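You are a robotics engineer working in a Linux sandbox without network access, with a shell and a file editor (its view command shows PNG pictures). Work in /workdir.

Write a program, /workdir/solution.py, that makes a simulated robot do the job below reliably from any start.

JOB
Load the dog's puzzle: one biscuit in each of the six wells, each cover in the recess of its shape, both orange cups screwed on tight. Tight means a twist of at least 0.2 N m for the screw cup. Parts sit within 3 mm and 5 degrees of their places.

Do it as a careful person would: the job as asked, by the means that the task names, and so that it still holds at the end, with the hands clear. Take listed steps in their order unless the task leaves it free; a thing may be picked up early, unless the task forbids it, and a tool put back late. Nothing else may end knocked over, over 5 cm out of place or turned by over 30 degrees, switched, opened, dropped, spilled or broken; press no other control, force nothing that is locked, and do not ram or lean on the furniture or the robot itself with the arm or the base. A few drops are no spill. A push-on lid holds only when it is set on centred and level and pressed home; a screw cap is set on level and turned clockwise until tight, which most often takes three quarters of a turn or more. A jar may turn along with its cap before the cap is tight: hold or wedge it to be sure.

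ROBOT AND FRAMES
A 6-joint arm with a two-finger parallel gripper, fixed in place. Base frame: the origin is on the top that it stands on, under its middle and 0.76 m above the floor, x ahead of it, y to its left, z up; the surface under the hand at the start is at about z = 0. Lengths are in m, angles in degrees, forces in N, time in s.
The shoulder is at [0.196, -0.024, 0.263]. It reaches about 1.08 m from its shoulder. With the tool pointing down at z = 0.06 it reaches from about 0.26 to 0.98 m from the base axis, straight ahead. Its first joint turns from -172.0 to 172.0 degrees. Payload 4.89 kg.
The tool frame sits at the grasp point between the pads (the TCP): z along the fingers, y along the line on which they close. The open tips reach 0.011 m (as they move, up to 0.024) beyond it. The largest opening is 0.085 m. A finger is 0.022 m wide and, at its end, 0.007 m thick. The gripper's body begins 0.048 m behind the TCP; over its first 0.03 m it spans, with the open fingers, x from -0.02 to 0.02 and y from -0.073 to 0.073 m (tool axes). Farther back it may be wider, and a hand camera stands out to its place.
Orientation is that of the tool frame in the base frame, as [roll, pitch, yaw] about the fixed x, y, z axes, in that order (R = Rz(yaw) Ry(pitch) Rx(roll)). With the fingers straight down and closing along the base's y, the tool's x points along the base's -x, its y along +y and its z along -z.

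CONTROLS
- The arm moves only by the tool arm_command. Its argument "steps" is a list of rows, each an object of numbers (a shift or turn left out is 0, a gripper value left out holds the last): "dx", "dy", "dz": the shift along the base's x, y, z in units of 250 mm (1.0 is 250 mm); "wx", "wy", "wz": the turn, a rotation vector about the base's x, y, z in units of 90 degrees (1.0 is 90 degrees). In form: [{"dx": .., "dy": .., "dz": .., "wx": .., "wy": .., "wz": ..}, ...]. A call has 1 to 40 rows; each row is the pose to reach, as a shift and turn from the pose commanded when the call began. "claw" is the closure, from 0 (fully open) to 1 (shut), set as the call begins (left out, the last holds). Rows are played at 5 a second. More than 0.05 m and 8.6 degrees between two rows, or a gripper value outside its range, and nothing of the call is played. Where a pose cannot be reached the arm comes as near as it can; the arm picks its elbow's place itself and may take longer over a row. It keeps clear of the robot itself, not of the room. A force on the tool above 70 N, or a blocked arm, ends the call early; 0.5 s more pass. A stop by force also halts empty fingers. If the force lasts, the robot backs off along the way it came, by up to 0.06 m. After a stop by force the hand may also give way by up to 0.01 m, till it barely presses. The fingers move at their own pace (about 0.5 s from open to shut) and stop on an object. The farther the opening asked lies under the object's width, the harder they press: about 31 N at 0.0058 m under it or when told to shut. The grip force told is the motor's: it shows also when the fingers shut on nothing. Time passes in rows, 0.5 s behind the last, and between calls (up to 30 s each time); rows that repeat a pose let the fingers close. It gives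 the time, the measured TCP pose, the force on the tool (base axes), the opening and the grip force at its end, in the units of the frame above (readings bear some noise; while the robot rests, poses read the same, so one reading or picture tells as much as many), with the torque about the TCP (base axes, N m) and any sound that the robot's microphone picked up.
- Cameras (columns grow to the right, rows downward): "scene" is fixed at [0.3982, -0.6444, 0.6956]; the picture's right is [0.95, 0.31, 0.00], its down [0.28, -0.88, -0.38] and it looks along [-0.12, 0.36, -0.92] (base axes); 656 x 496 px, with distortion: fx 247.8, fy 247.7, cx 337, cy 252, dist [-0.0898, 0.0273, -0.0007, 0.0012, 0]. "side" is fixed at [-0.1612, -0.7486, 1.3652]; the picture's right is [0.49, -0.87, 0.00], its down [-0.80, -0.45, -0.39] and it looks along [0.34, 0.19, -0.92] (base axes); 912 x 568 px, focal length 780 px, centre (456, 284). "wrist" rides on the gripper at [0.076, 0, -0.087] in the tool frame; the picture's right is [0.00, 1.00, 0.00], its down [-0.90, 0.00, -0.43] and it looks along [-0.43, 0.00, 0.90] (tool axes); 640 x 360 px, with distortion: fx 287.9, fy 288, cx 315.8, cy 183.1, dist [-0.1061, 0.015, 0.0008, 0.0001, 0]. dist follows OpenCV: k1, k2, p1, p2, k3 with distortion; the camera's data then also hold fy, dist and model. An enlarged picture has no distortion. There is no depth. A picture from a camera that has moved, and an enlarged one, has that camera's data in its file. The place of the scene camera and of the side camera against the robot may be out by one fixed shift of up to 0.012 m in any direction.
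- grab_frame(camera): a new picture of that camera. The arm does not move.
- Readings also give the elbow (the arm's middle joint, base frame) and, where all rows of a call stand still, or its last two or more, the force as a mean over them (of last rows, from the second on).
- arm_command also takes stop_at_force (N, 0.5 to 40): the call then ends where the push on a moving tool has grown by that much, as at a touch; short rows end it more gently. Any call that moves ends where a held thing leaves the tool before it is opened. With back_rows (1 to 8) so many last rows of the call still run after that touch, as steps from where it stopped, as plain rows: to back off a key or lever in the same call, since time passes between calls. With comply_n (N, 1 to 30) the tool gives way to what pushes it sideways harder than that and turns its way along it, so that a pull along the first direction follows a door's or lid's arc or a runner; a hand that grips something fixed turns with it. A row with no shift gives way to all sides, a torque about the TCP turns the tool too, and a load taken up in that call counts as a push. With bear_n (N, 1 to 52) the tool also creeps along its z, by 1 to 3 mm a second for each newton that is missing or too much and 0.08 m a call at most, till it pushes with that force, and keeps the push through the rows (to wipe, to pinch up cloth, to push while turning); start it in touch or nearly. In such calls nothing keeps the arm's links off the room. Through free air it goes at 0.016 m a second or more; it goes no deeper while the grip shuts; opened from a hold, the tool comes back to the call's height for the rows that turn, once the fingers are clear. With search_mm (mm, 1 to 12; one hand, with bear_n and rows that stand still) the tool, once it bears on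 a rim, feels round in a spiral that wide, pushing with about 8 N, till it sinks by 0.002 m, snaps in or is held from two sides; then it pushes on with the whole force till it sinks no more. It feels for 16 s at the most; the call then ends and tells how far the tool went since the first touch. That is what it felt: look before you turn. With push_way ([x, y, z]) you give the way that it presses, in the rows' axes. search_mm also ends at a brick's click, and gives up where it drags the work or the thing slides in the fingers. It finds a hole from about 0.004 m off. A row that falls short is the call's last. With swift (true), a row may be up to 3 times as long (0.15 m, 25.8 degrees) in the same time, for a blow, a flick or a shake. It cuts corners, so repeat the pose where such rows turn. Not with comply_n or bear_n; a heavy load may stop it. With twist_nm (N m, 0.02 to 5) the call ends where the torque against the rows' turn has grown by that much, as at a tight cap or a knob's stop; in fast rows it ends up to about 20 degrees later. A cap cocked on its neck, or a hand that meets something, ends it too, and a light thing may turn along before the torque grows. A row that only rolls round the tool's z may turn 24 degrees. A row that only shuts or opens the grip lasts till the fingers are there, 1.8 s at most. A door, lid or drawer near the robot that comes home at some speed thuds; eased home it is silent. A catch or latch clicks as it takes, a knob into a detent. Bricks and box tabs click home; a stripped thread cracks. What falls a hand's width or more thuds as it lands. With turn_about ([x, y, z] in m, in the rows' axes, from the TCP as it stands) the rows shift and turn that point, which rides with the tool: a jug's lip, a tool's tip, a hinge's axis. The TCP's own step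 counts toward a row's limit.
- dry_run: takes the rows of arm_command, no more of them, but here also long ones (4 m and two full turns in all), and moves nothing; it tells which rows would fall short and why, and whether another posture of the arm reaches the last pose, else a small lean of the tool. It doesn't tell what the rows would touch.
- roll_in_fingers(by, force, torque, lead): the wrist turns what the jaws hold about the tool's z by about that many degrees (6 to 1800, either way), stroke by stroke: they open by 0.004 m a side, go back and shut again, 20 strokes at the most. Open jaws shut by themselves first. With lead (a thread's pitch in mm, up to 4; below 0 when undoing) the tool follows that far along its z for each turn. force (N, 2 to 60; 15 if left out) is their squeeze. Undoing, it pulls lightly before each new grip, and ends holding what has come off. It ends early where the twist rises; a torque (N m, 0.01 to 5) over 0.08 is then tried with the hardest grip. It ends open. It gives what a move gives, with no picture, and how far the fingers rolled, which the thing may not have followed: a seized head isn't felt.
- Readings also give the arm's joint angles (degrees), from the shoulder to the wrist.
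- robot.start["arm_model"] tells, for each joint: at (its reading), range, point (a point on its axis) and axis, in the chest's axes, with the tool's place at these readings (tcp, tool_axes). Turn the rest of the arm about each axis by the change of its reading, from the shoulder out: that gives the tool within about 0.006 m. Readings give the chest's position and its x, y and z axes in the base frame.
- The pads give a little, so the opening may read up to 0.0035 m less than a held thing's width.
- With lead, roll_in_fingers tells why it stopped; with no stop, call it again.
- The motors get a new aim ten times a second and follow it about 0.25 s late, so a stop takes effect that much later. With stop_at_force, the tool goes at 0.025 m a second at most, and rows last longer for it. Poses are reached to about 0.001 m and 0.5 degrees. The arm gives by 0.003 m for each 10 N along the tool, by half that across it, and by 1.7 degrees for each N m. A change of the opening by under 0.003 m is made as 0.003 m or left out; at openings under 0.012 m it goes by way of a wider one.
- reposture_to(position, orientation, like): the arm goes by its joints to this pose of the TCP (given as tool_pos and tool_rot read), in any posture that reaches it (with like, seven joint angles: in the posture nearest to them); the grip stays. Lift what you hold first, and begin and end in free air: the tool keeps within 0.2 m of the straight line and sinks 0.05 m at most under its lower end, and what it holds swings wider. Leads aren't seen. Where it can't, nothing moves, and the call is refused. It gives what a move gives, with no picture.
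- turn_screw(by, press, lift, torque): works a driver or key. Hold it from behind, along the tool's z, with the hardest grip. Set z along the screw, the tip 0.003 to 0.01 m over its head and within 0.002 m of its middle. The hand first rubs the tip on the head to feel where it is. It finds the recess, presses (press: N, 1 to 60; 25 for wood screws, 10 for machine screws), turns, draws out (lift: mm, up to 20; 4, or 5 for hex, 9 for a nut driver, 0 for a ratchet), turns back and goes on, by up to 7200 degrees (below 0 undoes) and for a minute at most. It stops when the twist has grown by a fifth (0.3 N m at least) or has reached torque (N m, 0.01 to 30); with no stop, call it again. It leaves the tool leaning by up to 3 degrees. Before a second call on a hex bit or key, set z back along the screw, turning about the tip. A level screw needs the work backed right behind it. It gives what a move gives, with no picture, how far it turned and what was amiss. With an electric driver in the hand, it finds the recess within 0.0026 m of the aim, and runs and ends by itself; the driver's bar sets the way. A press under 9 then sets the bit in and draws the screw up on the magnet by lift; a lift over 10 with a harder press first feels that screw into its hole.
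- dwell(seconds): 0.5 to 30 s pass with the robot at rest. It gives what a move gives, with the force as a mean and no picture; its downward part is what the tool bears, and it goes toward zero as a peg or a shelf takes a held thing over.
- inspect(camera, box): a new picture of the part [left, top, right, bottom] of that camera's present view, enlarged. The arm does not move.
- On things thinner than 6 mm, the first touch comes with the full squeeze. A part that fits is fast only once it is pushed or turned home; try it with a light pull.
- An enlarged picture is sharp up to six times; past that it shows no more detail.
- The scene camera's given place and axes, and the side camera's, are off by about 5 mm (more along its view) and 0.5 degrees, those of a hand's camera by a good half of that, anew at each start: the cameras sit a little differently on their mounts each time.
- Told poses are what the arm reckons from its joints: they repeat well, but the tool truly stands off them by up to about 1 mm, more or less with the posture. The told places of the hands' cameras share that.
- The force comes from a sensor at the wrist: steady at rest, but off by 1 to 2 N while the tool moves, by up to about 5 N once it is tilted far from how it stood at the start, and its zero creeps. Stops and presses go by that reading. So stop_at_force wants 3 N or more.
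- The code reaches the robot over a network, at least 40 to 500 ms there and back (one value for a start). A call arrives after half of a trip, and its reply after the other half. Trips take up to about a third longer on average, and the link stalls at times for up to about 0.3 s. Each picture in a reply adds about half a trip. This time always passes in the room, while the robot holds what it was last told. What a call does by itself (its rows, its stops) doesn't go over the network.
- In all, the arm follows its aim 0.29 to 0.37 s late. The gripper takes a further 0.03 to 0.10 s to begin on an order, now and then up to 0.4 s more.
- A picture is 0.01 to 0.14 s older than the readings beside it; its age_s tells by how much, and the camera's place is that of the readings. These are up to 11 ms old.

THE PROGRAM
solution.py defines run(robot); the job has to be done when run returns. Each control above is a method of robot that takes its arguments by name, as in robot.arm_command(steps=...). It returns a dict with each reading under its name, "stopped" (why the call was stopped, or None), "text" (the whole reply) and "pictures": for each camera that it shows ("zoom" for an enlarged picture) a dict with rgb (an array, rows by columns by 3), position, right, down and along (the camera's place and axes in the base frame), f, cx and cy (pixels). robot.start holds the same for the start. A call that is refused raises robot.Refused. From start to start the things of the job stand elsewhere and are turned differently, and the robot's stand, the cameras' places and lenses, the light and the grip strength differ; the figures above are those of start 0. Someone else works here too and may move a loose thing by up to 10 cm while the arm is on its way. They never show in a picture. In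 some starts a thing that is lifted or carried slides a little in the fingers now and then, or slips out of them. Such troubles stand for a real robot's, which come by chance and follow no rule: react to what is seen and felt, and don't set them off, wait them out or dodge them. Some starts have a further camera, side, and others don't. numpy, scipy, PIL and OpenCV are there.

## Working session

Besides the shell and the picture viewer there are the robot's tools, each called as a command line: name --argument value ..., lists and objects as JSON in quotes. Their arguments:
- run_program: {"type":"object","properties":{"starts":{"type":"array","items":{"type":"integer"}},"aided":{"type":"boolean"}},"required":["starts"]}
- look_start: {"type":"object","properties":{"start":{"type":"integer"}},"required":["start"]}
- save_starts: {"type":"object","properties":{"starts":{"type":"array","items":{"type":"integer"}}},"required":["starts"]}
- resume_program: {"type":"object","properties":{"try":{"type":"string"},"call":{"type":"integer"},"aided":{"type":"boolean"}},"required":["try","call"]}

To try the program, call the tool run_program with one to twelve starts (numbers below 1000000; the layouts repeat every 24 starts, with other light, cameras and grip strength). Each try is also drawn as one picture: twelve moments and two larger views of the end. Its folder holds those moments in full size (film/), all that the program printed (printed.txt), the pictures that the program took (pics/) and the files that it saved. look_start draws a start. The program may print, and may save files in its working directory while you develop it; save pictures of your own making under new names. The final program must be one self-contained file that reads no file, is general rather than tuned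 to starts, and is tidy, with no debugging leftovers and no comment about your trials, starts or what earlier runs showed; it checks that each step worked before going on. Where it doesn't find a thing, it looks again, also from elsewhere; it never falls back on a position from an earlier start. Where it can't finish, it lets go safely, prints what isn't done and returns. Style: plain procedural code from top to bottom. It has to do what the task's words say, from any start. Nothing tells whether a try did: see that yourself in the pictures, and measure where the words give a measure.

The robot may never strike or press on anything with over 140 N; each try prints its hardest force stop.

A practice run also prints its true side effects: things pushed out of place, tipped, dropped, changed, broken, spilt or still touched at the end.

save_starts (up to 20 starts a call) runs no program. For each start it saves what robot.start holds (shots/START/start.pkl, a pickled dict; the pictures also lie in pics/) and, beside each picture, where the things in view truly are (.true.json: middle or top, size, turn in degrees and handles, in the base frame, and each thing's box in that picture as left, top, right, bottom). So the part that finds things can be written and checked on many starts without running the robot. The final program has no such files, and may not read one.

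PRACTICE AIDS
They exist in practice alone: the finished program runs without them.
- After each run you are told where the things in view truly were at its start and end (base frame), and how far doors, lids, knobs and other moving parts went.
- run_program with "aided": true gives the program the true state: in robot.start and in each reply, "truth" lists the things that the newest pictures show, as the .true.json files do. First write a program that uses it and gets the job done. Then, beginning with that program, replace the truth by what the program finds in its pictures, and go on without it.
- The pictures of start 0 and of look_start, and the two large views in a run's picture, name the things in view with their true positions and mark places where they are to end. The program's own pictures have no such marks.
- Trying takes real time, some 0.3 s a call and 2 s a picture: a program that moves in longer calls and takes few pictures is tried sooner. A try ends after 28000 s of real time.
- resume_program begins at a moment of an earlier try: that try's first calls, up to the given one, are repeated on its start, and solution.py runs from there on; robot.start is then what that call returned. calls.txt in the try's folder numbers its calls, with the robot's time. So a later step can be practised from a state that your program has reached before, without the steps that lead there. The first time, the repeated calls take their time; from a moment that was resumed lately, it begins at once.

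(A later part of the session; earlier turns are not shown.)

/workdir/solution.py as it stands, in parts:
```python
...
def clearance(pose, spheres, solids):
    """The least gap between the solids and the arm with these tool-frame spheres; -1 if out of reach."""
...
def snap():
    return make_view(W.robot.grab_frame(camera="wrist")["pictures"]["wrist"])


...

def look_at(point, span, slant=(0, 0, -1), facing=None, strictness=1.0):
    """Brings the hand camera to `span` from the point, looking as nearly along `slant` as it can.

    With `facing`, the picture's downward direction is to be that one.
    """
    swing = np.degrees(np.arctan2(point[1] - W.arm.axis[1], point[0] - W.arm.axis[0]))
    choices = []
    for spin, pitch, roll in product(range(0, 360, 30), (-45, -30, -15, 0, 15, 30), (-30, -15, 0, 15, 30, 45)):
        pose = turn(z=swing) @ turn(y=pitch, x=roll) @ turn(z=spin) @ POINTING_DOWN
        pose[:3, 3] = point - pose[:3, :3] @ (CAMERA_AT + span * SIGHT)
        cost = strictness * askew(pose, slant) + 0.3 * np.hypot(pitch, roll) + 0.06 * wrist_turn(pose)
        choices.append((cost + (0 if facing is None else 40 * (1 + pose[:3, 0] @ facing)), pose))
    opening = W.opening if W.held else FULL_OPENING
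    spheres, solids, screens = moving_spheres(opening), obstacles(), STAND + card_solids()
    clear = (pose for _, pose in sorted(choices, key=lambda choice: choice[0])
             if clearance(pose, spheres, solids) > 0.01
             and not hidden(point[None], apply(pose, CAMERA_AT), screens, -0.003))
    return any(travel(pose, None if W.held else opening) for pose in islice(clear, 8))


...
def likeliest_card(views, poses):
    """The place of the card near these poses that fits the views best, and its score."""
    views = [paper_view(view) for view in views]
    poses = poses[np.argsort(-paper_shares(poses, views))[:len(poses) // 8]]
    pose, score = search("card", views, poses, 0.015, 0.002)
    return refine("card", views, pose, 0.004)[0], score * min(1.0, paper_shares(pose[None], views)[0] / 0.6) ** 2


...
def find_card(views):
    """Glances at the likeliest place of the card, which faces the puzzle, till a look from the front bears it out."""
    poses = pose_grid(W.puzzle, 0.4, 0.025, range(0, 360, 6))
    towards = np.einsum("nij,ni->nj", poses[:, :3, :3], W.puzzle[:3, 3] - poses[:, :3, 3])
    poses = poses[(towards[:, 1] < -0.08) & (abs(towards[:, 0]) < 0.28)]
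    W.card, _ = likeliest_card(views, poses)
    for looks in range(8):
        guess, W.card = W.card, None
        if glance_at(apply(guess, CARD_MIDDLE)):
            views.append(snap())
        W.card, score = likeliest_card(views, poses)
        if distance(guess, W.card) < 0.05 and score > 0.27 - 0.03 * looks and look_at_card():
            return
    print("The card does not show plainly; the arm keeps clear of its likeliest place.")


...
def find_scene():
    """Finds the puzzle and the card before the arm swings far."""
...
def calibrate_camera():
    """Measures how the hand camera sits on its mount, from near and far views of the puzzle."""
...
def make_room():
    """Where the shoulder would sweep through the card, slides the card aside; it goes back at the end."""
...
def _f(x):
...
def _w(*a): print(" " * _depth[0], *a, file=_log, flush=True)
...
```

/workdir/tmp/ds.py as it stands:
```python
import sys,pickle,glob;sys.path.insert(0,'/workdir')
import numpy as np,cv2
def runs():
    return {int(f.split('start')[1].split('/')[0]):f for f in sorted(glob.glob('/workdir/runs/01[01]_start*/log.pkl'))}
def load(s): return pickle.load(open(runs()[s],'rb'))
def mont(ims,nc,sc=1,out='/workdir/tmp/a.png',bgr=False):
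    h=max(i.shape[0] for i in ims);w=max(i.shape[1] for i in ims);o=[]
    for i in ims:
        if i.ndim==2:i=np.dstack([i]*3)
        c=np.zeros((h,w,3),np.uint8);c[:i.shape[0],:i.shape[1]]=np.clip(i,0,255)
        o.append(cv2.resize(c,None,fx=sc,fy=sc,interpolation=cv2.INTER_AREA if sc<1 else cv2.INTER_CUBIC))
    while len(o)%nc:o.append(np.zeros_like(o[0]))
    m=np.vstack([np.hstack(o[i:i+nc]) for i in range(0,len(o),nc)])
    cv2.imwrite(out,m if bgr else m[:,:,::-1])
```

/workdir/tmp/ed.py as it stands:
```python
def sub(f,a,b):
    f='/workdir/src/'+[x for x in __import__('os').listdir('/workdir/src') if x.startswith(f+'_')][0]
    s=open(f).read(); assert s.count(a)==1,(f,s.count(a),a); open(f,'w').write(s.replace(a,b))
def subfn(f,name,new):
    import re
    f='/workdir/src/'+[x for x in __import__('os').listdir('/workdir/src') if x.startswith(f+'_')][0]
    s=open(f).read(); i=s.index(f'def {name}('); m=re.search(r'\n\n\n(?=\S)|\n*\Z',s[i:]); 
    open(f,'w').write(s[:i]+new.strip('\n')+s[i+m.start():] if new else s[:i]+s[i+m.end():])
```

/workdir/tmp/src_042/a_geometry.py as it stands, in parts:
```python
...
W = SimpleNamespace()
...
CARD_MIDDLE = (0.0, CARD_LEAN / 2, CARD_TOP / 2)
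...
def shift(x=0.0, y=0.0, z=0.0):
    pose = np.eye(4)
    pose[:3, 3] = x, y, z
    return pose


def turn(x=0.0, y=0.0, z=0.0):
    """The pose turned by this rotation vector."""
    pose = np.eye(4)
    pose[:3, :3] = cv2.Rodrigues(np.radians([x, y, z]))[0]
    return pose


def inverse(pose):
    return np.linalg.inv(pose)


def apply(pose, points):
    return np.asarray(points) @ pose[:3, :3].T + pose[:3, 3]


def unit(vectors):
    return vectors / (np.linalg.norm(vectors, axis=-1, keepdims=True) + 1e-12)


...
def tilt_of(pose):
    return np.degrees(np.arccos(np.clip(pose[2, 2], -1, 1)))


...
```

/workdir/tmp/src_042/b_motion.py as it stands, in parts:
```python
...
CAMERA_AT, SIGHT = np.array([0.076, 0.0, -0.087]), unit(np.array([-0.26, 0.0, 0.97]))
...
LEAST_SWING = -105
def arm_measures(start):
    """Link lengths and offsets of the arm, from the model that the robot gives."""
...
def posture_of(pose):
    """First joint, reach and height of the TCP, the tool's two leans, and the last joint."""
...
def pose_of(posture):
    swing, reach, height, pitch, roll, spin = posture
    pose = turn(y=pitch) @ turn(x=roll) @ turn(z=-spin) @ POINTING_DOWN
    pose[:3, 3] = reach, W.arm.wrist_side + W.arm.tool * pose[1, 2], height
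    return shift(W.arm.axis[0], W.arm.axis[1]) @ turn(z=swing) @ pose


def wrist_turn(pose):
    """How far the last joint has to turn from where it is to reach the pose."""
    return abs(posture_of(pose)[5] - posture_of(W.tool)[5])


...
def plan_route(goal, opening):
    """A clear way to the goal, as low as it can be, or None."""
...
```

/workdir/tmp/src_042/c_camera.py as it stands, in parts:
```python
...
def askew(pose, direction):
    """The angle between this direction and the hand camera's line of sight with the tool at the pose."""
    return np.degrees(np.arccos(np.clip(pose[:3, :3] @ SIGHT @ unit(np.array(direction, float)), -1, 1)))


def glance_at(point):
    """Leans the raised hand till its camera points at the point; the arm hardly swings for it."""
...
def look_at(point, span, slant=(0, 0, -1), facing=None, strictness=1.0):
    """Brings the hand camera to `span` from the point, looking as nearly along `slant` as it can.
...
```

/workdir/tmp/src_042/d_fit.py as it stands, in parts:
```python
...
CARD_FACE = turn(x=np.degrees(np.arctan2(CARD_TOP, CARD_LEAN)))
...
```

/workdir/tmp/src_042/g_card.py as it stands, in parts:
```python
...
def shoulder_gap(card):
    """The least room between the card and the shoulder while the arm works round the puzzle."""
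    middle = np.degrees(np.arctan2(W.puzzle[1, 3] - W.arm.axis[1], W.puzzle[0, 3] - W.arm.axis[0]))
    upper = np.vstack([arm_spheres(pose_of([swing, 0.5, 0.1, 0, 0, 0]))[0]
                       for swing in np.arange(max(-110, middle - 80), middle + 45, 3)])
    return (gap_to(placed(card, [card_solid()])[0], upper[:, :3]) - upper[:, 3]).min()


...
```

```bash
cd /workdir && ls shots/19 shots/19/pics; python - <<'EOF'
import json,glob
for f in glob.glob('/workdir/shots/19/pics/*.true.json'):
    d=json.load(open(f)); 
    print(f); 
    for t in (d if isinstance(d,list) else d.get('things',d)): print(t) if 'leaflet' in str(t) or 'puzzle' in str(t)[:40] else None
EOF
cat tmp/q14.py; grep -nE "look_at|glance|likeliest" runs/038_start206/log.txt | head -40; cat src/z_debug.py | head -60
```

```text
shots/19:
pics
start.pkl

shots/19/pics:
000_scene.json
000_scene.png
000_scene.true.json
000_side.json
000_side.png
000_side.true.json
000_wrist.json
000_wrist.png
000_wrist.true.json
/workdir/shots/19/pics/000_wrist.true.json
{'name': 'dog puzzle', 'centre': [0.634, 0.029, 0.024], 'size': [0.28, 0.195, 0.048], 'yaw': 121.0, 'tilt': 0, 'foot_top_z': [0.0, 0.048], 'box': [-15, 83, 159, 254]}
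/workdir/shots/19/pics/000_side.true.json
{'name': 'dog puzzle', 'centre': [0.634, 0.029, 0.024], 'size': [0.28, 0.195, 0.048], 'yaw': 121.0, 'tilt': 0, 'foot_top_z': [0.0, 0.048], 'box': [378, 242, 559, 422]}
/workdir/shots/19/pics/000_scene.true.json
{'name': 'dog puzzle', 'centre': [0.634, 0.029, 0.024], 'size': [0.28, 0.195, 0.048], 'yaw': 121.0, 'tilt': 0, 'foot_top_z': [0.0, 0.048], 'box': [353, 239, 482, 330]}
from lib import *
import re,sys
CT=pickle.load(open('ct.pkl','rb'))
for d in sorted(glob.glob(f'/workdir/runs/{sys.argv[1]}*')):
    L=int(d.split('start')[1])%24; out=[]
    for l in open(d+'/log.txt'):
        m=re.search(r'likeliest_card \(<(\S+) (\S+) \S+ y(\S+) t\S+>,(\S+)\)',l)
        if m:
            x,y,a,s=map(float,m.groups()); r=inverse(CT[L])@shift(x/1e3,y/1e3)@turn(z=a)
            out.append(f'[{r[0,3]*1e3:.0f} {r[1,3]*1e3:.0f} {yaw_of(r):.1f} s{s:.2f}]')
    print(L,os.path.basename(d),*out)
8:  likeliest_card (<393.5 -118.6 0.0 y0.9 t0.0>,0.2255)
9:  glance_at True [ -4.9   0.5   0.5  15.  -15.  150. ]
12:  likeliest_card (<390.9 -118.5 0.0 y0.8 t0.0>,0.2231)
13:  glance_at True [ -5.1   0.5   0.5  14.9 -14.9 149.7]
16:  likeliest_card (<390.9 -118.4 0.0 y0.8 t0.0>,0.2271)
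17:  glance_at True [ -5.    0.5   0.5  15.  -15.  150. ]
20:  likeliest_card (<389.6 -118.3 0.0 y0.7 t0.0>,0.2349)
21:  [32s #18] look_at_card
22:   look_at True [-17.1   0.5   0.4  29.7  -4.8  81.7]
23:   look_at True [ -0.7   0.3   0.4   1.8 -14.9  67. ]
26:   likeliest_card (<422.8 -116.4 0.0 y0.6 t0.0>,0.1953)
27:   -> look_at_card False
28:  glance_at True [ -0.8   0.5   0.5  15.  -15.  150. ]
31:  likeliest_card (<388.6 -117.9 0.0 y0.6 t0.0>,0.2186)
32:  [46s #27] look_at_card
33:   look_at True [-17.1   0.5   0.4  29.7  -4.8  81.7]
34:   look_at True [ -0.3   0.3   0.4   1.9 -14.9  97.4]
37:   likeliest_card (<422.8 -116.5 0.0 y0.7 t0.0>,0.2119)
38:   -> look_at_card False
39:  glance_at True [ -0.3   0.5   0.5  15.  -15.  150. ]
42:  likeliest_card (<422.0 -116.7 0.0 y0.2 t0.0>,0.2279)
43:  [58s #36] look_at_card
44:   look_at True [-23.    0.3   0.5   0.   -0.   73.6]
45:   look_at True [-23.    0.3   0.5   0.   -0.   73.6]
48:   likeliest_card (<418.0 -124.5 0.0 y0.9 t0.0>,0.4427)
49:   -> look_at_card True
52:   look_at True [-31.    0.8   0.3 -14.8   2.7 169.8]
58:   [71s #45] look_at_card
59:    look_at True [-24.5   0.3   0.5   0.   -0.   73.4]
60:    look_at True [-24.5   0.3   0.5   0.   -0.   73.4]
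63:    likeliest_card (<418.8 -124.4 0.0 y1.0 t0.0>,0.4579)
64:    -> look_at_card True
69:   [106s #59] look_at_card
70:    look_at True [-39.6   0.5   0.4  30.   15.7  51.6]
71:    look_at True [-62.2   0.3   0.4  18.5  28.5  28.5]
74:    likeliest_card (<520.0 -118.1 0.0 y1.1 t0.0>,0.4969)
75:    -> look_at_card True
77:  look_at True [ -47.8    0.5    0.3    0.    -0.  -134.7]
78:  look_at True [ -44.3    0.5    0.1    0.    -0.  -131.3]
79:  look_at True [-50.7   0.5   0.1   0.   -0.  102.4]


# ---- development harness (not part of the final program)
import pickle as _pk, time as _time
np.set_printoptions(precision=1, suppress=True, linewidth=220)
_log = open("log.txt", "w"); _depth = [0]; _dump = []; _truth = {}
def _f(x):
    if isinstance(x, np.ndarray) and x.shape == (4, 4):
        return f"<{x[0,3]*1e3:.1f} {x[1,3]*1e3:.1f} {x[2,3]*1e3:.1f} y{np.degrees(np.arctan2(x[1,0],x[0,0])):.1f} t{min(tilt_of(x),180-tilt_of(x)):.1f}>"
    if isinstance(x, np.ndarray): return str(x * 1e3) if x.size < 7 else f"arr{x.shape}"
    if isinstance(x, (float, np.floating)): return f"{x:.4g}"
    if isinstance(x, SimpleNamespace): return f"{x.kind}{_f(x.pose)}s{x.score:.2f}" if hasattr(x, "kind") else f"v{getattr(x,'n','')}"
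    if isinstance(x, Hold): return {BY_ENDS: "ends", BY_CORNERS: "corners", BY_WAIST: "waist", BY_KNOB: "knob"}.get(x, "cup")
    if isinstance(x, (tuple, list)): return "(" + ",".join(map(_f, x[:8])) + ")"
    return "fn" if callable(x) else str(x)
def _w(*a): print(" " * _depth[0], *a, file=_log, flush=True)
def _wrap(name, quiet_in=(), short=None, silent=False):
    g = globals()[name]
    def f(*a, **k):
        mute = silent or any(n in _stack for n in quiet_in)
        if not mute and short is None: _w(f"[{W.reply.get('t',0) if hasattr(W,'reply') else 0:.0f}s #{_calls[0]}]", name, *map(_f, a))
        _stack.append(name); _depth[0] += 1
        try: r = g(*a, **k)
        except Failed as e:
            if not mute and not getattr(e, "told", 0): _w("FAILED", name, e); e.told = 1
            raise
        finally: _stack.pop(); _depth[0] -= 1
        if not mute and short is not None: _w(name, short(a, r))
        elif not mute and r is not None: _w(" ->", name, _f(r))
        return r
    globals()[name] = f
_stack = []; _calls = [0]; _CAP = [1500]
def _true_held():
    if not _truth.get("t") or W.held is None: return ""
    c = apply(W.tool @ W.grip, [0, 0, {"biscuit": .006, "cup": .0115}.get(W.held.kind, .0155)])
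    t = min(_truth["t"], key=lambda t: np.linalg.norm(np.array(t["centre"]) - c))
    return f"TRUE {t['name']} d{(np.array(t['centre']) - c) * 1e3} tilt {t.get('tilt')} yaw {t.get('yaw')} est {_f(W.tool @ W.grip)}"
_wrap("measure_fallen", (), lambda a, r: f"{r} {_f(a[0].pose)} tilt {tilt_of(a[0].pose):.0f} {_true_near(shift(*apply(a[0].pose, [0, 0, TOPS[a[0].kind] / 2])))}")
for _n in "turn_up find_scene look_at_card make_room slide_card calibrate_camera survey load_biscuit fit_cover screw_cup take line_up find_puzzle_again twist_tight slide_puzzle drag_clear".split(): _wrap(_n)
for _n in "parts_in note_props check_puzzle".split(): _wrap(_n, silent=True)
_wrap("search", ("parts_in", "note_props", "check_grip"), lambda a, r: f"{a[0]} {_f(a[1])} {_f(r)}")
_wrap("refine", ("parts_in",), lambda a, r: f"{a[0]} {_f(r)}")
_wrap("note_parts", (), lambda a, r: " ".join(f"{p.kind[:3]}({p.pose[0,3]*1e3:.0f},{p.pose[1,3]*1e3:.0f} {p.score:.2f})" for p in W.parts if not p.well))
_wrap("approach", (), lambda a, r: f"{_f(r)} {r and posture_of(r[1])}")
_wrap("look_at", (), lambda a, r: f"{r} {posture_of(W.tool)}")
_wrap("glance_at", (), lambda a, r: f"{r} {posture_of(W.tool)}")
_wrap("likeliest_card", (), lambda a, r: f"{_f(r)}")
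_wrap("holds_biscuit", (), lambda a, r: f"{a[0]} {r}")
def _true_near(p, r=0.045):
    return " ".join(f"[{t['name']} {(apply(inverse(p), t['centre']) * 1e3).round()} tilt {t.get('tilt')} z {t.get('foot_top_z')}]" for t in _truth.get("t", [])
                    if t["name"] not in ("dog puzzle", "leaflet") and "board" not in t["name"] and np.linalg.norm(np.array(t["centre"][:2]) - p[:2, 3]) < r)
_wrap("biscuit_in", (), lambda a, r: f"{a[0]} {r and round(r.score, 2)} {_true_near(well_pose(a[0], 0))}")
_wrap("touch", (), lambda a, r: f"{_f(a[0])} {_f(a[1]) if len(a) > 1 else ''} -> {r*1e3:.1f}")
_wrap("measure_part", (), lambda a, r: f"{r}")
_wrap("top_over", (), lambda a, r: f"{a[0]} {r*1e3:.1f}")
_wrap("feel_to", (), lambda a, r: f"{r} goal {_f(a[0])} at {_f(W.tool)} F {W.reply['wrist_force']}")
_wrap("check_grip", (), lambda a, r: f"grip {_f(W.grip)} {W.opening} {_true_held()}")
_wrap("set_opening", (), lambda a, r: f"{a[0]:.4f} -> {W.opening} {W.reply['grasp_force']}N")
_mv = make_view
def make_view(picture):
```

```bash
cd /workdir/tmp && cat > q21.py <<'EOF'
from lib import *
CT=pickle.load(open('ct.pkl','rb'))
def setup(L):
    st=pickle.load(open(f'/workdir/shots/{L}/start.pkl','rb'))
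    W.arm=arm_measures(st)
    tool=shift(*st['tool_pos']); tool[:3,:3]=Rotation.from_euler('xyz',st['tool_rot'],degrees=True).as_matrix()
    pz=None
    for f in glob.glob(f'/workdir/shots/{L}/pics/*.true.json'):
        d=json.load(open(f))
        for t in (d if isinstance(d,list) else d.get('things',d)):
            if t['name']=='dog puzzle': pz=shift(*t['centre'][:2])@turn(z=t['yaw'])
    vars(W).update(card=CT[L],puzzle=pz,props={},parts=[],held=None,opening=0.085,tool=tool)
    sw,re=posture_of(tool)[:2]
    W.tool=pose_of([np.clip(sw,LEAST_SWING,105),np.clip(re,.35,.7),.4,0,0,-135 if posture_of(tool)[5]>0 else 135])
def travel(goal,opening=None,then=()):
    r=plan_route(goal,0.085)
    if r is None: return False
    W.tool=goal; return True
def info():
    c=apply(inverse(W.card),apply(W.tool,CAMERA_AT)); w=unit(c-CARD_MIDDLE)
    return f"sw{posture_of(W.tool)[0]:4.0f} cam{c} off-plane {np.degrees(np.arcsin(w@CARD_FACE[:3,2])):3.0f}"
if __name__=='__main__':
  for L in range(24):
    setup(L); out=[f"L{L:2d} gap {shoulder_gap(W.card):.3f} sw0 {posture_of(W.tool)[0]:4.0f}"]
    g=glance_at(apply(W.card,CARD_MIDDLE)); out.append(f"G{int(g)} {info()[-13:]}")
    for aside in (-.25,.25):
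        s=W.card[:3,:3]@[aside,.4,-1]
        r=look_at(apply(W.card,CARD_MIDDLE),0.42,s,-W.card[:3,1],0.7); out.append(f"| {int(r)} {info()} ask {askew(W.tool,s):3.0f}")
    print(*out,flush=True)
EOF
time python q21.py
```

```text
Traceback (most recent call last):
  File "/workdir/tmp/q21.py", line 25, in <module>
    g=glance_at(apply(W.card,CARD_MIDDLE)); out.append(f"G{int(g)} {info()[-13:]}")
  File "sol", line 518, in glance_at
  File "sol", line 446, in travel
  File "sol", line 440, in robot_accepts
AttributeError: 'types.SimpleNamespace' object has no attribute 'robot'

real	0m0.801s
user	0m0.823s
sys	0m0.094s
```

```bash
cd /workdir/tmp && sed -i 's/^def info():/import lib; lib.travel=travel\ndef info():/' q21.py && time python q21.py
```

```text
L 0 gap 0.281 sw0 -100 G1 off-plane  57 | 1 sw -79 cam[ 0.1  -0.05  0.52] off-plane  45 ask   4 | 1 sw -74 cam[-0.1  -0.05  0.52] off-plane  45 ask   4
L 1 gap -0.005 sw0 -102 G1 off-plane  61 | 1 sw -51 cam[ 0.08 -0.05  0.52] off-plane  46 ask   4 | 1 sw -62 cam[-0.08 -0.03  0.53] off-plane  44 ask   7
L 2 gap 0.440 sw0  -57 G1 off-plane  60 | 1 sw -45 cam[ 0.11 -0.04  0.52] off-plane  45 ask   5 | 1 sw -33 cam[-0.1  -0.05  0.52] off-plane  46 ask   4
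L 3 gap 0.330 sw0  -23 G1 off-plane  37 | 1 sw -15 cam[ 0.07 -0.06  0.52] off-plane  48 ask   5 | 1 sw   8 cam[-0.09 -0.02  0.53] off-plane  42 ask   8
L 4 gap -0.038 sw0  -28 G1 off-plane  37 | 1 sw -42 cam[ 0.11 -0.03  0.52] off-plane  42 ask   8 | 1 sw -39 cam[-0.    0.08  0.55] off-plane  30 ask  25
L 5 gap 0.333 sw0  -29 G1 off-plane  36 | 1 sw -77 cam[ 0.12 -0.03  0.52] off-plane  43 ask   7 | 1 sw -73 cam[-0.09 -0.06  0.52] off-plane  47 ask   3
L 6 gap -0.020 sw0  -15 G1 off-plane  69 | 1 sw   2 cam[ 0.1  -0.04  0.52] off-plane  44 ask   5 | 1 sw   6 cam[0.   0.08 0.55] off-plane  30 ask  25
L 7 gap -0.051 sw0   -4 G1 off-plane  -4 | 1 sw -47 cam[0.1  0.03 0.54] off-plane  34 ask  16 | 1 sw -72 cam[-0.1  -0.01  0.53] off-plane  41 ask   9
L 8 gap -0.066 sw0   -4 G1 off-plane  -0 | 1 sw -56 cam[ 0.07 -0.06  0.52] off-plane  47 ask   4 | 1 sw -55 cam[-0.06  0.08  0.55] off-plane  29 ask  22
L 9 gap -0.036 sw0  -24 G1 off-plane  14 | 1 sw -45 cam[0.1  0.04 0.54] off-plane  33 ask  16 | 1 sw -68 cam[-0.09 -0.02  0.53] off-plane  42 ask   8
L10 gap -0.084 sw0   -5 G1 off-plane   8 | 1 sw -28 cam[0.02 0.18 0.54] off-plane  15 ask  38 | 1 sw -28 cam[0.02 0.18 0.54] off-plane  15 ask  39
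L11 gap 0.027 sw0   14 G1 off-plane  55 | 1 sw  11 cam[ 0.11 -0.03  0.52] off-plane  43 ask   7 | 1 sw -11 cam[-0.11 -0.03  0.52] off-plane  43 ask   7
L12 gap -0.080 sw0   -9 G1 off-plane  11 | 1 sw -42 cam[0.1  0.04 0.54] off-plane  33 ask  17 | 1 sw -54 cam[-0.06  0.08  0.55] off-plane  29 ask  23
L13 gap -0.084 sw0  -59 G1 off-plane  48 | 1 sw -48 cam[0.1  0.05 0.54] off-plane  32 ask  18 | 1 sw -39 cam[-0.03  0.18  0.54] off-plane  15 ask  37
L14 gap -0.082 sw0  -31 G1 off-plane  32 | 1 sw -24 cam[0.02 0.18 0.54] off-plane  15 ask  38 | 1 sw -24 cam[0.02 0.18 0.54] off-plane  15 ask  39
L15 gap 0.007 sw0   11 G1 off-plane  51 | 1 sw   1 cam[ 0.1  -0.04  0.52] off-plane  45 ask   5 | 1 sw -22 cam[-0.12 -0.02  0.52] off-plane  41 ask   9
L16 gap -0.034 sw0  -57 G1 off-plane  67 | 1 sw -44 cam[ 0.09 -0.04  0.52] off-plane  45 ask   5 | 1 sw -40 cam[0.   0.08 0.55] off-plane  30 ask  25
L17 gap 0.288 sw0    8 G1 off-plane  49 | 1 sw -30 cam[ 0.11 -0.04  0.52] off-plane  44 ask   5 | 1 sw -25 cam[-0.1  -0.05  0.52] off-plane  46 ask   4
L18 gap 0.026 sw0  -33 G1 off-plane  71 | 1 sw   4 cam[ 0.08 -0.05  0.52] off-plane  46 ask   4 | 1 sw  -7 cam[-0.08 -0.03  0.53] off-plane  43 ask   7
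L19 gap -0.084 sw0   33 G1 off-plane  33 | 1 sw  45 cam[0.08 0.26 0.5 ] off-plane   3 ask  47 | 1 sw  45 cam[0.08 0.26 0.5 ] off-plane   3 ask  54
L20 gap 0.017 sw0 -100 G1 off-plane  57 | 1 sw -46 cam[ 0.08 -0.05  0.52] off-plane  46 ask   4 | 1 sw -57 cam[-0.08 -0.03  0.53] off-plane  43 ask   7
L21 gap -0.082 sw0   -3 G1 off-plane   8 | 1 sw -25 cam[0.01 0.18 0.54] off-plane  15 ask  38 | 1 sw -25 cam[0.01 0.18 0.54] off-plane  15 ask  39
L22 gap 0.033 sw0  -15 G1 off-plane  65 | 1 sw   3 cam[ 0.09 -0.05  0.52] off-plane  45 ask   5 | 1 sw -18 cam[-0.12 -0.01  0.52] off-plane  40 ask   9
L23 gap -0.050 sw0  -64 G0 off-plane  69 | 1 sw -53 cam[ 0.09 -0.05  0.52] off-plane  45 ask   4 | 1 sw -50 cam[0.   0.08 0.55] off-plane  30 ask  25
real	0m8.449s
user	0m8.233s
sys	0m0.084s
```

```bash
cd /workdir/tmp && cat > q22.py <<'EOF'
from q21 import *
def glance(point,face,k,reaches,heights):
    def cost(pose):
        way = point - apply(pose, CAMERA_AT)
        return (askew(pose, way) + 60 * abs(np.linalg.norm(way) - 0.65) + 0.15 * (180 - tilt_of(pose))
                + 0.03 * wrist_turn(pose)+k*max(0,0.6+unit(way)@face))
    swing, leans = max(posture_of(W.tool)[0], LEAST_SWING), range(-45, 46, 15)
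    poses = [pose_of([swing, reach, h, pitch, roll, spin])
             for reach, h, pitch, roll, spin in product(reaches, heights, leans, leans, range(-150, 151, 30))]
    return any(map(travel, sorted(poses, key=cost)[:40]))
for L in (4,7,8,9,10,12,13,14,19,21,23):
    for k,reaches,heights in ((0,(.35,.5,.65),(.5,)),(80,(.35,.5,.65),(.5,)),(150,(.35,.5,.65),(.5,)),(150,(.35,.5,.65),(.5,.62))):
        setup(L); card=W.card; mid=apply(card,CARD_MIDDLE); face=(card@CARD_FACE)[:3,2]
        W.card=None; g=glance(mid,face,k,reaches,heights); W.card=card
        out=[f"L{L} k{k} G{int(g)} {info()} {posture_of(W.tool)[1:]} ask {askew(W.tool,mid-apply(W.tool,CAMERA_AT)):.0f}"]
        for aside in (-.25,.25): look_at(mid,0.42,W.card[:3,:3]@[aside,.4,-1],-W.card[:3,1],0.7)
        g=glance(mid,face,k,reaches,heights)
        out.append(f"| G{int(g)} {info()} {posture_of(W.tool)[1:]} ask {askew(W.tool,mid-apply(W.tool,CAMERA_AT)):.0f}")
        print(*out,flush=True)
EOF
time python q22.py
```

```text
L4 k0 G1 sw -28 cam[-0.08  0.01  0.59] off-plane  37 [  0.35   0.5    0.    -0.   -60.  ] ask 2 | G1 sw -39 cam[ 0.17 -0.01  0.61] off-plane  38 [ 0.5  0.5 30.  15.  60. ] ask 3
L4 k80 G1 sw -28 cam[-0.08  0.01  0.59] off-plane  37 [  0.35   0.5    0.    -0.   -60.  ] ask 2 | G1 sw -39 cam[ 0.17 -0.01  0.61] off-plane  38 [ 0.5  0.5 30.  15.  60. ] ask 3
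L4 k150 G1 sw -28 cam[-0.08  0.01  0.59] off-plane  37 [  0.35   0.5    0.    -0.   -60.  ] ask 2 | G1 sw -39 cam[ 0.17 -0.01  0.61] off-plane  38 [ 0.5  0.5 30.  15.  60. ] ask 3
L4 k150 G1 sw -28 cam[-0.05 -0.02  0.71] off-plane  38 [  0.35   0.62   0.    -0.   -90.  ] ask 5 | G1 sw -39 cam[ 0.2  -0.04  0.71] off-plane  38 [  0.5    0.62  15.    15.   120.  ] ask 3
L7 k0 G1 sw  -4 cam[0.15 0.36 0.56] off-plane  -4 [  0.5   0.5  15.  -15.   90. ] ask 4 | G1 sw -72 cam[-0.06 -0.19  0.61] off-plane  58 [ 0.5  0.5 45.  15.  -0. ] ask 3
L7 k80 G1 sw  -4 cam[0.15 0.18 0.61] off-plane  16 [  0.5   0.5  15.  -30.  -90. ] ask 2 | G1 sw -72 cam[-0.06 -0.19  0.61] off-plane  58 [ 0.5  0.5 45.  15.  -0. ] ask 3
L7 k150 G1 sw  -4 cam[0.15 0.18 0.61] off-plane  16 [  0.5   0.5  15.  -30.  -90. ] ask 2 | G1 sw -72 cam[-0.06 -0.19  0.61] off-plane  58 [ 0.5  0.5 45.  15.  -0. ] ask 3
L7 k150 G1 sw  -4 cam[0.15 0.18 0.73] off-plane  19 [  0.5    0.62  15.   -30.   -90.  ] ask 4 | G1 sw -72 cam[-0.03 -0.17  0.73] off-plane  51 [ 0.5   0.62 30.   15.   30.  ] ask 4
L8 k0 G1 sw  -4 cam[0.18 0.32 0.55] off-plane  -0 [  0.5   0.5  15.  -15.  120. ] ask 2 | G1 sw -55 cam[ 0.12 -0.09  0.61] off-plane  47 [ 0.5  0.5 30.  15.  60. ] ask 2
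L8 k80 G1 sw  -4 cam[0.15 0.15 0.61] off-plane  19 [  0.5   0.5  15.  -30.  -90. ] ask 6 | G1 sw -55 cam[ 0.12 -0.09  0.61] off-plane  47 [ 0.5  0.5 30.  15.  60. ] ask 2
L8 k150 G1 sw  -4 cam[0.15 0.15 0.61] off-plane  19 [  0.5   0.5  15.  -30.  -90. ] ask 6 | G1 sw -55 cam[ 0.12 -0.09  0.61] off-plane  47 [ 0.5  0.5 30.  15.  60. ] ask 2
L8 k150 G1 sw  -4 cam[0.15 0.15 0.73] off-plane  21 [  0.5    0.62  15.   -30.   -90.  ] ask 7 | G1 sw -55 cam[ 0.15 -0.13  0.71] off-plane  47 [  0.5    0.62  15.    15.   120.  ] ask 2
L9 k0 G1 sw -24 cam[0.17 0.19 0.59] off-plane  14 [  0.5   0.5   0.   -0.  120. ] ask 9 | G1 sw -68 cam[-0.16 -0.    0.59] off-plane  37 [  0.35   0.5   15.    15.   -30.  ] ask 1
L9 k80 G1 sw -24 cam[0.05 0.06 0.61] off-plane  31 [  0.5   0.5  15.  -15.  -60. ] ask 1 | G1 sw -68 cam[-0.16 -0.    0.59] off-plane  37 [  0.35   0.5   15.    15.   -30.  ] ask 1
L9 k150 G1 sw -24 cam[ 0.26 -0.03  0.59] off-plane  36 [   0.65    0.5    15.    -15.   -120.  ] ask 9 | G1 sw -68 cam[-0.16 -0.    0.59] off-plane  37 [  0.35   0.5   15.    15.   -30.  ] ask 1
L9 k150 G1 sw -24 cam[0.1  0.04 0.72] off-plane  33 [   0.5     0.62   -0.    -15.   -120.  ] ask 3 | G1 sw -68 cam[-0.07 -0.15  0.73] off-plane  50 [ 0.5   0.62 30.   15.    0.  ] ask 3
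L10 k0 G1 sw  -5 cam[0.24 0.23 0.55] off-plane   8 [  0.5   0.5  15.  -15.  150. ] ask 3 | G1 sw -28 cam[0.06 0.17 0.59] off-plane  18 [ 0.35  0.5   0.   -0.   90.  ] ask 2
L10 k80 G1 sw  -5 cam[0.   0.13 0.6 ] off-plane  22 [  0.35   0.5   -0.   -15.   -90.  ] ask 7 | G1 sw -30 cam[0.13 0.03 0.61] off-plane  34 [ 0.5  0.5 30.   0.   0. ] ask 3
L10 k150 G1 sw  -5 cam[-0.    0.1   0.61] off-plane  26 [  0.35   0.5    0.   -30.   -90.  ] ask 12 | G1 sw -30 cam[ 0.12 -0.01  0.61] off-plane  38 [  0.5   0.5  30.    0.  -30. ] ask 6
L10 k150 G1 sw  -5 cam[0.   0.13 0.72] off-plane  24 [  0.35   0.62  -0.   -15.   -90.  ] ask 6 | G1 sw -30 cam[ 0.21 -0.06  0.69] off-plane  39 [   0.5     0.62   15.      0.   -150.  ] ask 7
L12 k0 G1 sw  -9 cam[0.24 0.2  0.55] off-plane  11 [  0.5   0.5  15.  -15.  150. ] ask 3 | G1 sw -54 cam[ 0.15 -0.13  0.59] off-plane  51 [ 0.5  0.5 30.  15.  90. ] ask 1
L12 k80 G1 sw  -9 cam[0.16 0.11 0.6 ] off-plane  24 [  0.5   0.5  15.  -15.  -90. ] ask 8 | G1 sw -54 cam[ 0.15 -0.13  0.59] off-plane  51 [ 0.5  0.5 30.  15.  90. ] ask 1
L12 k150 G1 sw  -9 cam[0.16 0.08 0.61] off-plane  28 [  0.5   0.5  15.  -30.  -90. ] ask 12 | G1 sw -54 cam[ 0.15 -0.13  0.59] off-plane  51 [ 0.5  0.5 30.  15.  90. ] ask 1
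L12 k150 G1 sw  -9 cam[0.16 0.11 0.72] off-plane  26 [  0.5    0.62  15.   -15.   -90.  ] ask 6 | G1 sw -54 cam[ 0.12 -0.11  0.73] off-plane  46 [ 0.5   0.62 30.   15.   60.  ] ask 3
L13 k0 G1 sw -59 cam[ 0.18 -0.12  0.59] off-plane  48 [ 0.5  0.5 30.  15.  90. ] ask 3 | G1 sw -39 cam[0.15 0.05 0.61] off-plane  31 [ 0.5  0.5 30.  -0.  30. ] ask 1
L13 k80 G1 sw -59 cam[ 0.18 -0.12  0.59] off-plane  48 [ 0.5  0.5 30.  15.  90. ] ask 3 | G1 sw -39 cam[ 0.24 -0.    0.57] off-plane  34 [  0.5   0.5  15.    0.  150. ] ask 1
L13 k150 G1 sw -59 cam[ 0.18 -0.12  0.59] off-plane  48 [ 0.5  0.5 30.  15.  90. ] ask 3 | G1 sw -39 cam[ 0.11 -0.01  0.61] off-plane  39 [  0.5   0.5  30.   -0.  -30. ] ask 6
L13 k150 G1 sw -59 cam[ 0.18 -0.13  0.71] off-plane  47 [  0.5    0.62  15.    15.   120.  ] ask 5 | G1 sw -39 cam[ 0.11 -0.1   0.72] off-plane  45 [  0.5    0.62  15.   -15.   -90.  ] ask 9
L14 k0 G1 sw -31 cam[0.09 0.05 0.59] off-plane  32 [  0.35   0.5    0.    -0.   150.  ] ask 5 | G1 sw -24 cam[0.05 0.17 0.59] off-plane  18 [ 0.35  0.5   0.   -0.   90.  ] ask 2
L14 k80 G1 sw -31 cam[ 0.23 -0.04  0.57] off-plane  38 [  0.5   0.5  15.    0.  150. ] ask 5 | G1 sw -24 cam[0.25 0.03 0.57] off-plane  30 [  0.5   0.5  15.    0.  150. ] ask 1
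L14 k150 G1 sw -31 cam[ 0.23 -0.04  0.57] off-plane  38 [  0.5   0.5  15.    0.  150. ] ask 5 | G1 sw -24 cam[ 0.22 -0.03  0.57] off-plane  38 [   0.5    0.5   15.     0.  -150. ] ask 7
L14 k150 G1 sw -31 cam[ 0.23 -0.04  0.69] off-plane  38 [  0.5    0.62  15.     0.   150.  ] ask 6 | G1 sw -24 cam[ 0.13 -0.08  0.72] off-plane  43 [  0.5    0.62  15.   -15.   -90.  ] ask 8
L19 k0 G1 sw  33 cam[0.07 0.05 0.6 ] off-plane  33 [   0.35    0.5     0.    -15.   -120.  ] ask 3 | G1 sw  45 cam[-0.01  0.2   0.6 ] off-plane  15 [  0.35   0.5   15.   -15.     0.  ] ask 2
L19 k80 G1 sw  33 cam[ 0.22 -0.01  0.59] off-plane  36 [  0.5   0.5  30.  -15.  -90. ] ask 3 | G1 sw  45 cam[0.2  0.11 0.61] off-plane  23 [  0.5   0.5  30.  -15.  -60. ] ask 4
L19 k150 G1 sw  33 cam[ 0.22 -0.01  0.59] off-plane  36 [  0.5   0.5  30.  -15.  -90. ] ask 3 | G1 sw  45 cam[0.2  0.11 0.61] off-plane  23 [  0.5   0.5  30.  -15.  -60. ] ask 4
L19 k150 G1 sw  33 cam[ 0.23 -0.01  0.71] off-plane  34 [   0.5     0.62   15.    -15.   -120.  ] ask 3 | G1 sw  45 cam[0.21 0.1  0.72] off-plane  25 [  0.5    0.62  15.   -15.   -90.  ] ask 6
L21 k0 G1 sw  -3 cam[0.23 0.24 0.55] off-plane   8 [  0.5   0.5  15.  -15.  150. ] ask 3 | G1 sw -25 cam[0.05 0.17 0.59] off-plane  18 [ 0.35  0.5   0.   -0.   90.  ] ask 2
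L21 k80 G1 sw  -3 cam[-0.01  0.13  0.6 ] off-plane  23 [  0.35   0.5    0.   -15.   -90.  ] ask 7 | G1 sw -25 cam[0.25 0.04 0.57] off-plane  29 [  0.5   0.5  15.    0.  150. ] ask 1
L21 k150 G1 sw  -3 cam[-0.01  0.1   0.61] off-plane  26 [  0.35   0.5    0.   -30.   -90.  ] ask 12 | G1 sw -25 cam[ 0.22 -0.03  0.57] off-plane  38 [   0.5    0.5   15.     0.  -150. ] ask 7
L21 k150 G1 sw  -3 cam[-0.01  0.13  0.72] off-plane  24 [  0.35   0.62   0.   -15.   -90.  ] ask 6 | G1 sw -25 cam[ 0.13 -0.08  0.72] off-plane  43 [  0.5    0.62  15.   -15.   -90.  ] ask 8
L23 k0 G1 sw -64 cam[ 0.1  -0.26  0.55] off-plane  66 [  0.5   0.5  30.   15.  150. ] ask 4 | G1 sw -50 cam[ 0.14 -0.05  0.61] off-plane  42 [ 0.5  0.5 30.  15.  60. ] ask 3
L23 k80 G1 sw -64 cam[ 0.1  -0.26  0.55] off-plane  66 [  0.5   0.5  30.   15.  150. ] ask 4 | G1 sw -50 cam[ 0.14 -0.05  0.61] off-plane  42 [ 0.5  0.5 30.  15.  60. ] ask 3
L23 k150 G1 sw -64 cam[ 0.1  -0.26  0.55] off-plane  66 [  0.5   0.5  30.   15.  150. ] ask 4 | G1 sw -50 cam[ 0.14 -0.05  0.61] off-plane  42 [ 0.5  0.5 30.  15.  60. ] ask 3
L23 k150 G1 sw -64 cam[ 0.1  -0.25  0.69] off-plane  58 [  0.5    0.62  15.    15.   150.  ] ask 2 | G1 sw -50 cam[ 0.18 -0.08  0.71] off-plane  42 [  0.5    0.62  15.    15.   120.  ] ask 3
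real	0m29.179s
user	0m29.160s
sys	0m0.137s
```

```bash
cd /workdir/tmp && cat > e40.py <<'EOF'
from ed import *
subfn('c','glance_at','''
def glance_at(point, face):
    """Leans the raised hand till its camera points at the point, from the side of `face` as far as it can.

    The arm hardly swings for it, and each glance comes from a slightly different place.
    """
    def cost(pose):
        way = point - apply(pose, CAMERA_AT)
        return (askew(pose, way) + 60 * abs(np.linalg.norm(way) - 0.62) + 120 * max(0.0, 0.6 + unit(way) @ face)
                + 0.15 * (180 - tilt_of(pose)) + 0.03 * wrist_turn(pose) + W.random.uniform(0, 10))

    swing, leans = max(posture_of(W.tool)[0], LEAST_SWING), range(-45, 46, 15)
    poses = [pose_of([swing, reach, 0.5, pitch, roll, spin])
             for reach, pitch, roll, spin in product((0.35, 0.5, 0.65), leans, leans, range(-150, 151, 30))]
    return any(map(travel, sorted(poses, key=cost)[:40]))
''')
sub('c','''def look_at(point, span, slant=(0, 0, -1), facing=None, strictness=1.0):
    """Brings the hand camera to `span` from the point, looking as nearly along `slant` as it can.
''','''def look_at(point, span, slant=(0, 0, -1), facing=None, strictness=1.0, within=180):
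    """Brings the hand camera to `span` from the point, looking along `slant`, or `within` so many degrees of it.
''')
sub('c','''             if clearance(pose, spheres, solids) > 0.01
''','''             if askew(pose, slant) < within and clearance(pose, spheres, solids) > 0.01
''')
subfn('e','look_at_card','''
def glance_at_card(card):
    return glance_at(apply(card, CARD_MIDDLE), (card @ CARD_FACE)[:3, 2])


def look_at_card():
    """Measures the card anew from the front; tells whether the pictures show it about where it was."""
    poses = np.array([W.card @ shift(along, back) @ turn(z=yaw) for along, back, yaw
                      in product(np.linspace(-0.14, 0.14, 29), np.linspace(-0.03, 0.03, 7), range(-12, 13, 3))])
    middle, slants = apply(W.card, CARD_MIDDLE), [W.card[:3, :3] @ [aside, 0.4, -1] for aside in (-0.25, 0.25)]
    views = [snap() for slant in slants
             if look_at(middle, 0.42, slant, -W.card[:3, 1], 0.7, within=30) or glance_at_card(W.card)]
    pose, score = likeliest_card(views, poses) if views else (None, 0.0)
    if score > 0.3:
        W.card = pose
    return score > 0.3
''')
sub('e','if glance_at(apply(guess, CARD_MIDDLE)):','if glance_at_card(guess):')
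EOF
python e40.py && cd .. && ./build.sh && cat > tmp/x_open.py <<'EOF'

_CAP[0] = 330
def load_puzzle(undone):
    undone.clear()
    find_scene(); _w("CARD", _f(W.card)); make_room(); calibrate_camera(); print("calibrated", W.reply["t"], "slid" if W.card_home is not None else "")
EOF
cat tmp/x_open.py >> solution.py; sed -n '/^def run/,$p' src/h_job.py
```

```text
def run(robot):
    vars(W).update(robot=robot, arm=arm_measures(robot.start), random=np.random.default_rng(0), mountings=[],
                   mount_error=np.eye(4), puzzle=None, puzzle_home=None, card=None, card_home=None, props={},
                   prop_scores={}, parts=[], held=None, unsure_at=None, strays=Counter())
    note(robot.start)
    W.lens = make_view(robot.start["pictures"]["wrist"])
    undone = [(thing, well) for well in WELLS for thing in ("biscuit", "cup" if well in NECKS else "cover")]
    for step in (lambda: load_puzzle(undone), tidy_hand, put_card_back, lambda: rise(0.06)):
        try:
            step()
        except (Failed, robot.Refused) as trouble:
            print(f"Stopped: {trouble}.")
    for thing, well in undone:
        print(f"Not done: the {thing} of the {well} well.")
    if not undone:
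        print("The puzzle is loaded.")
```

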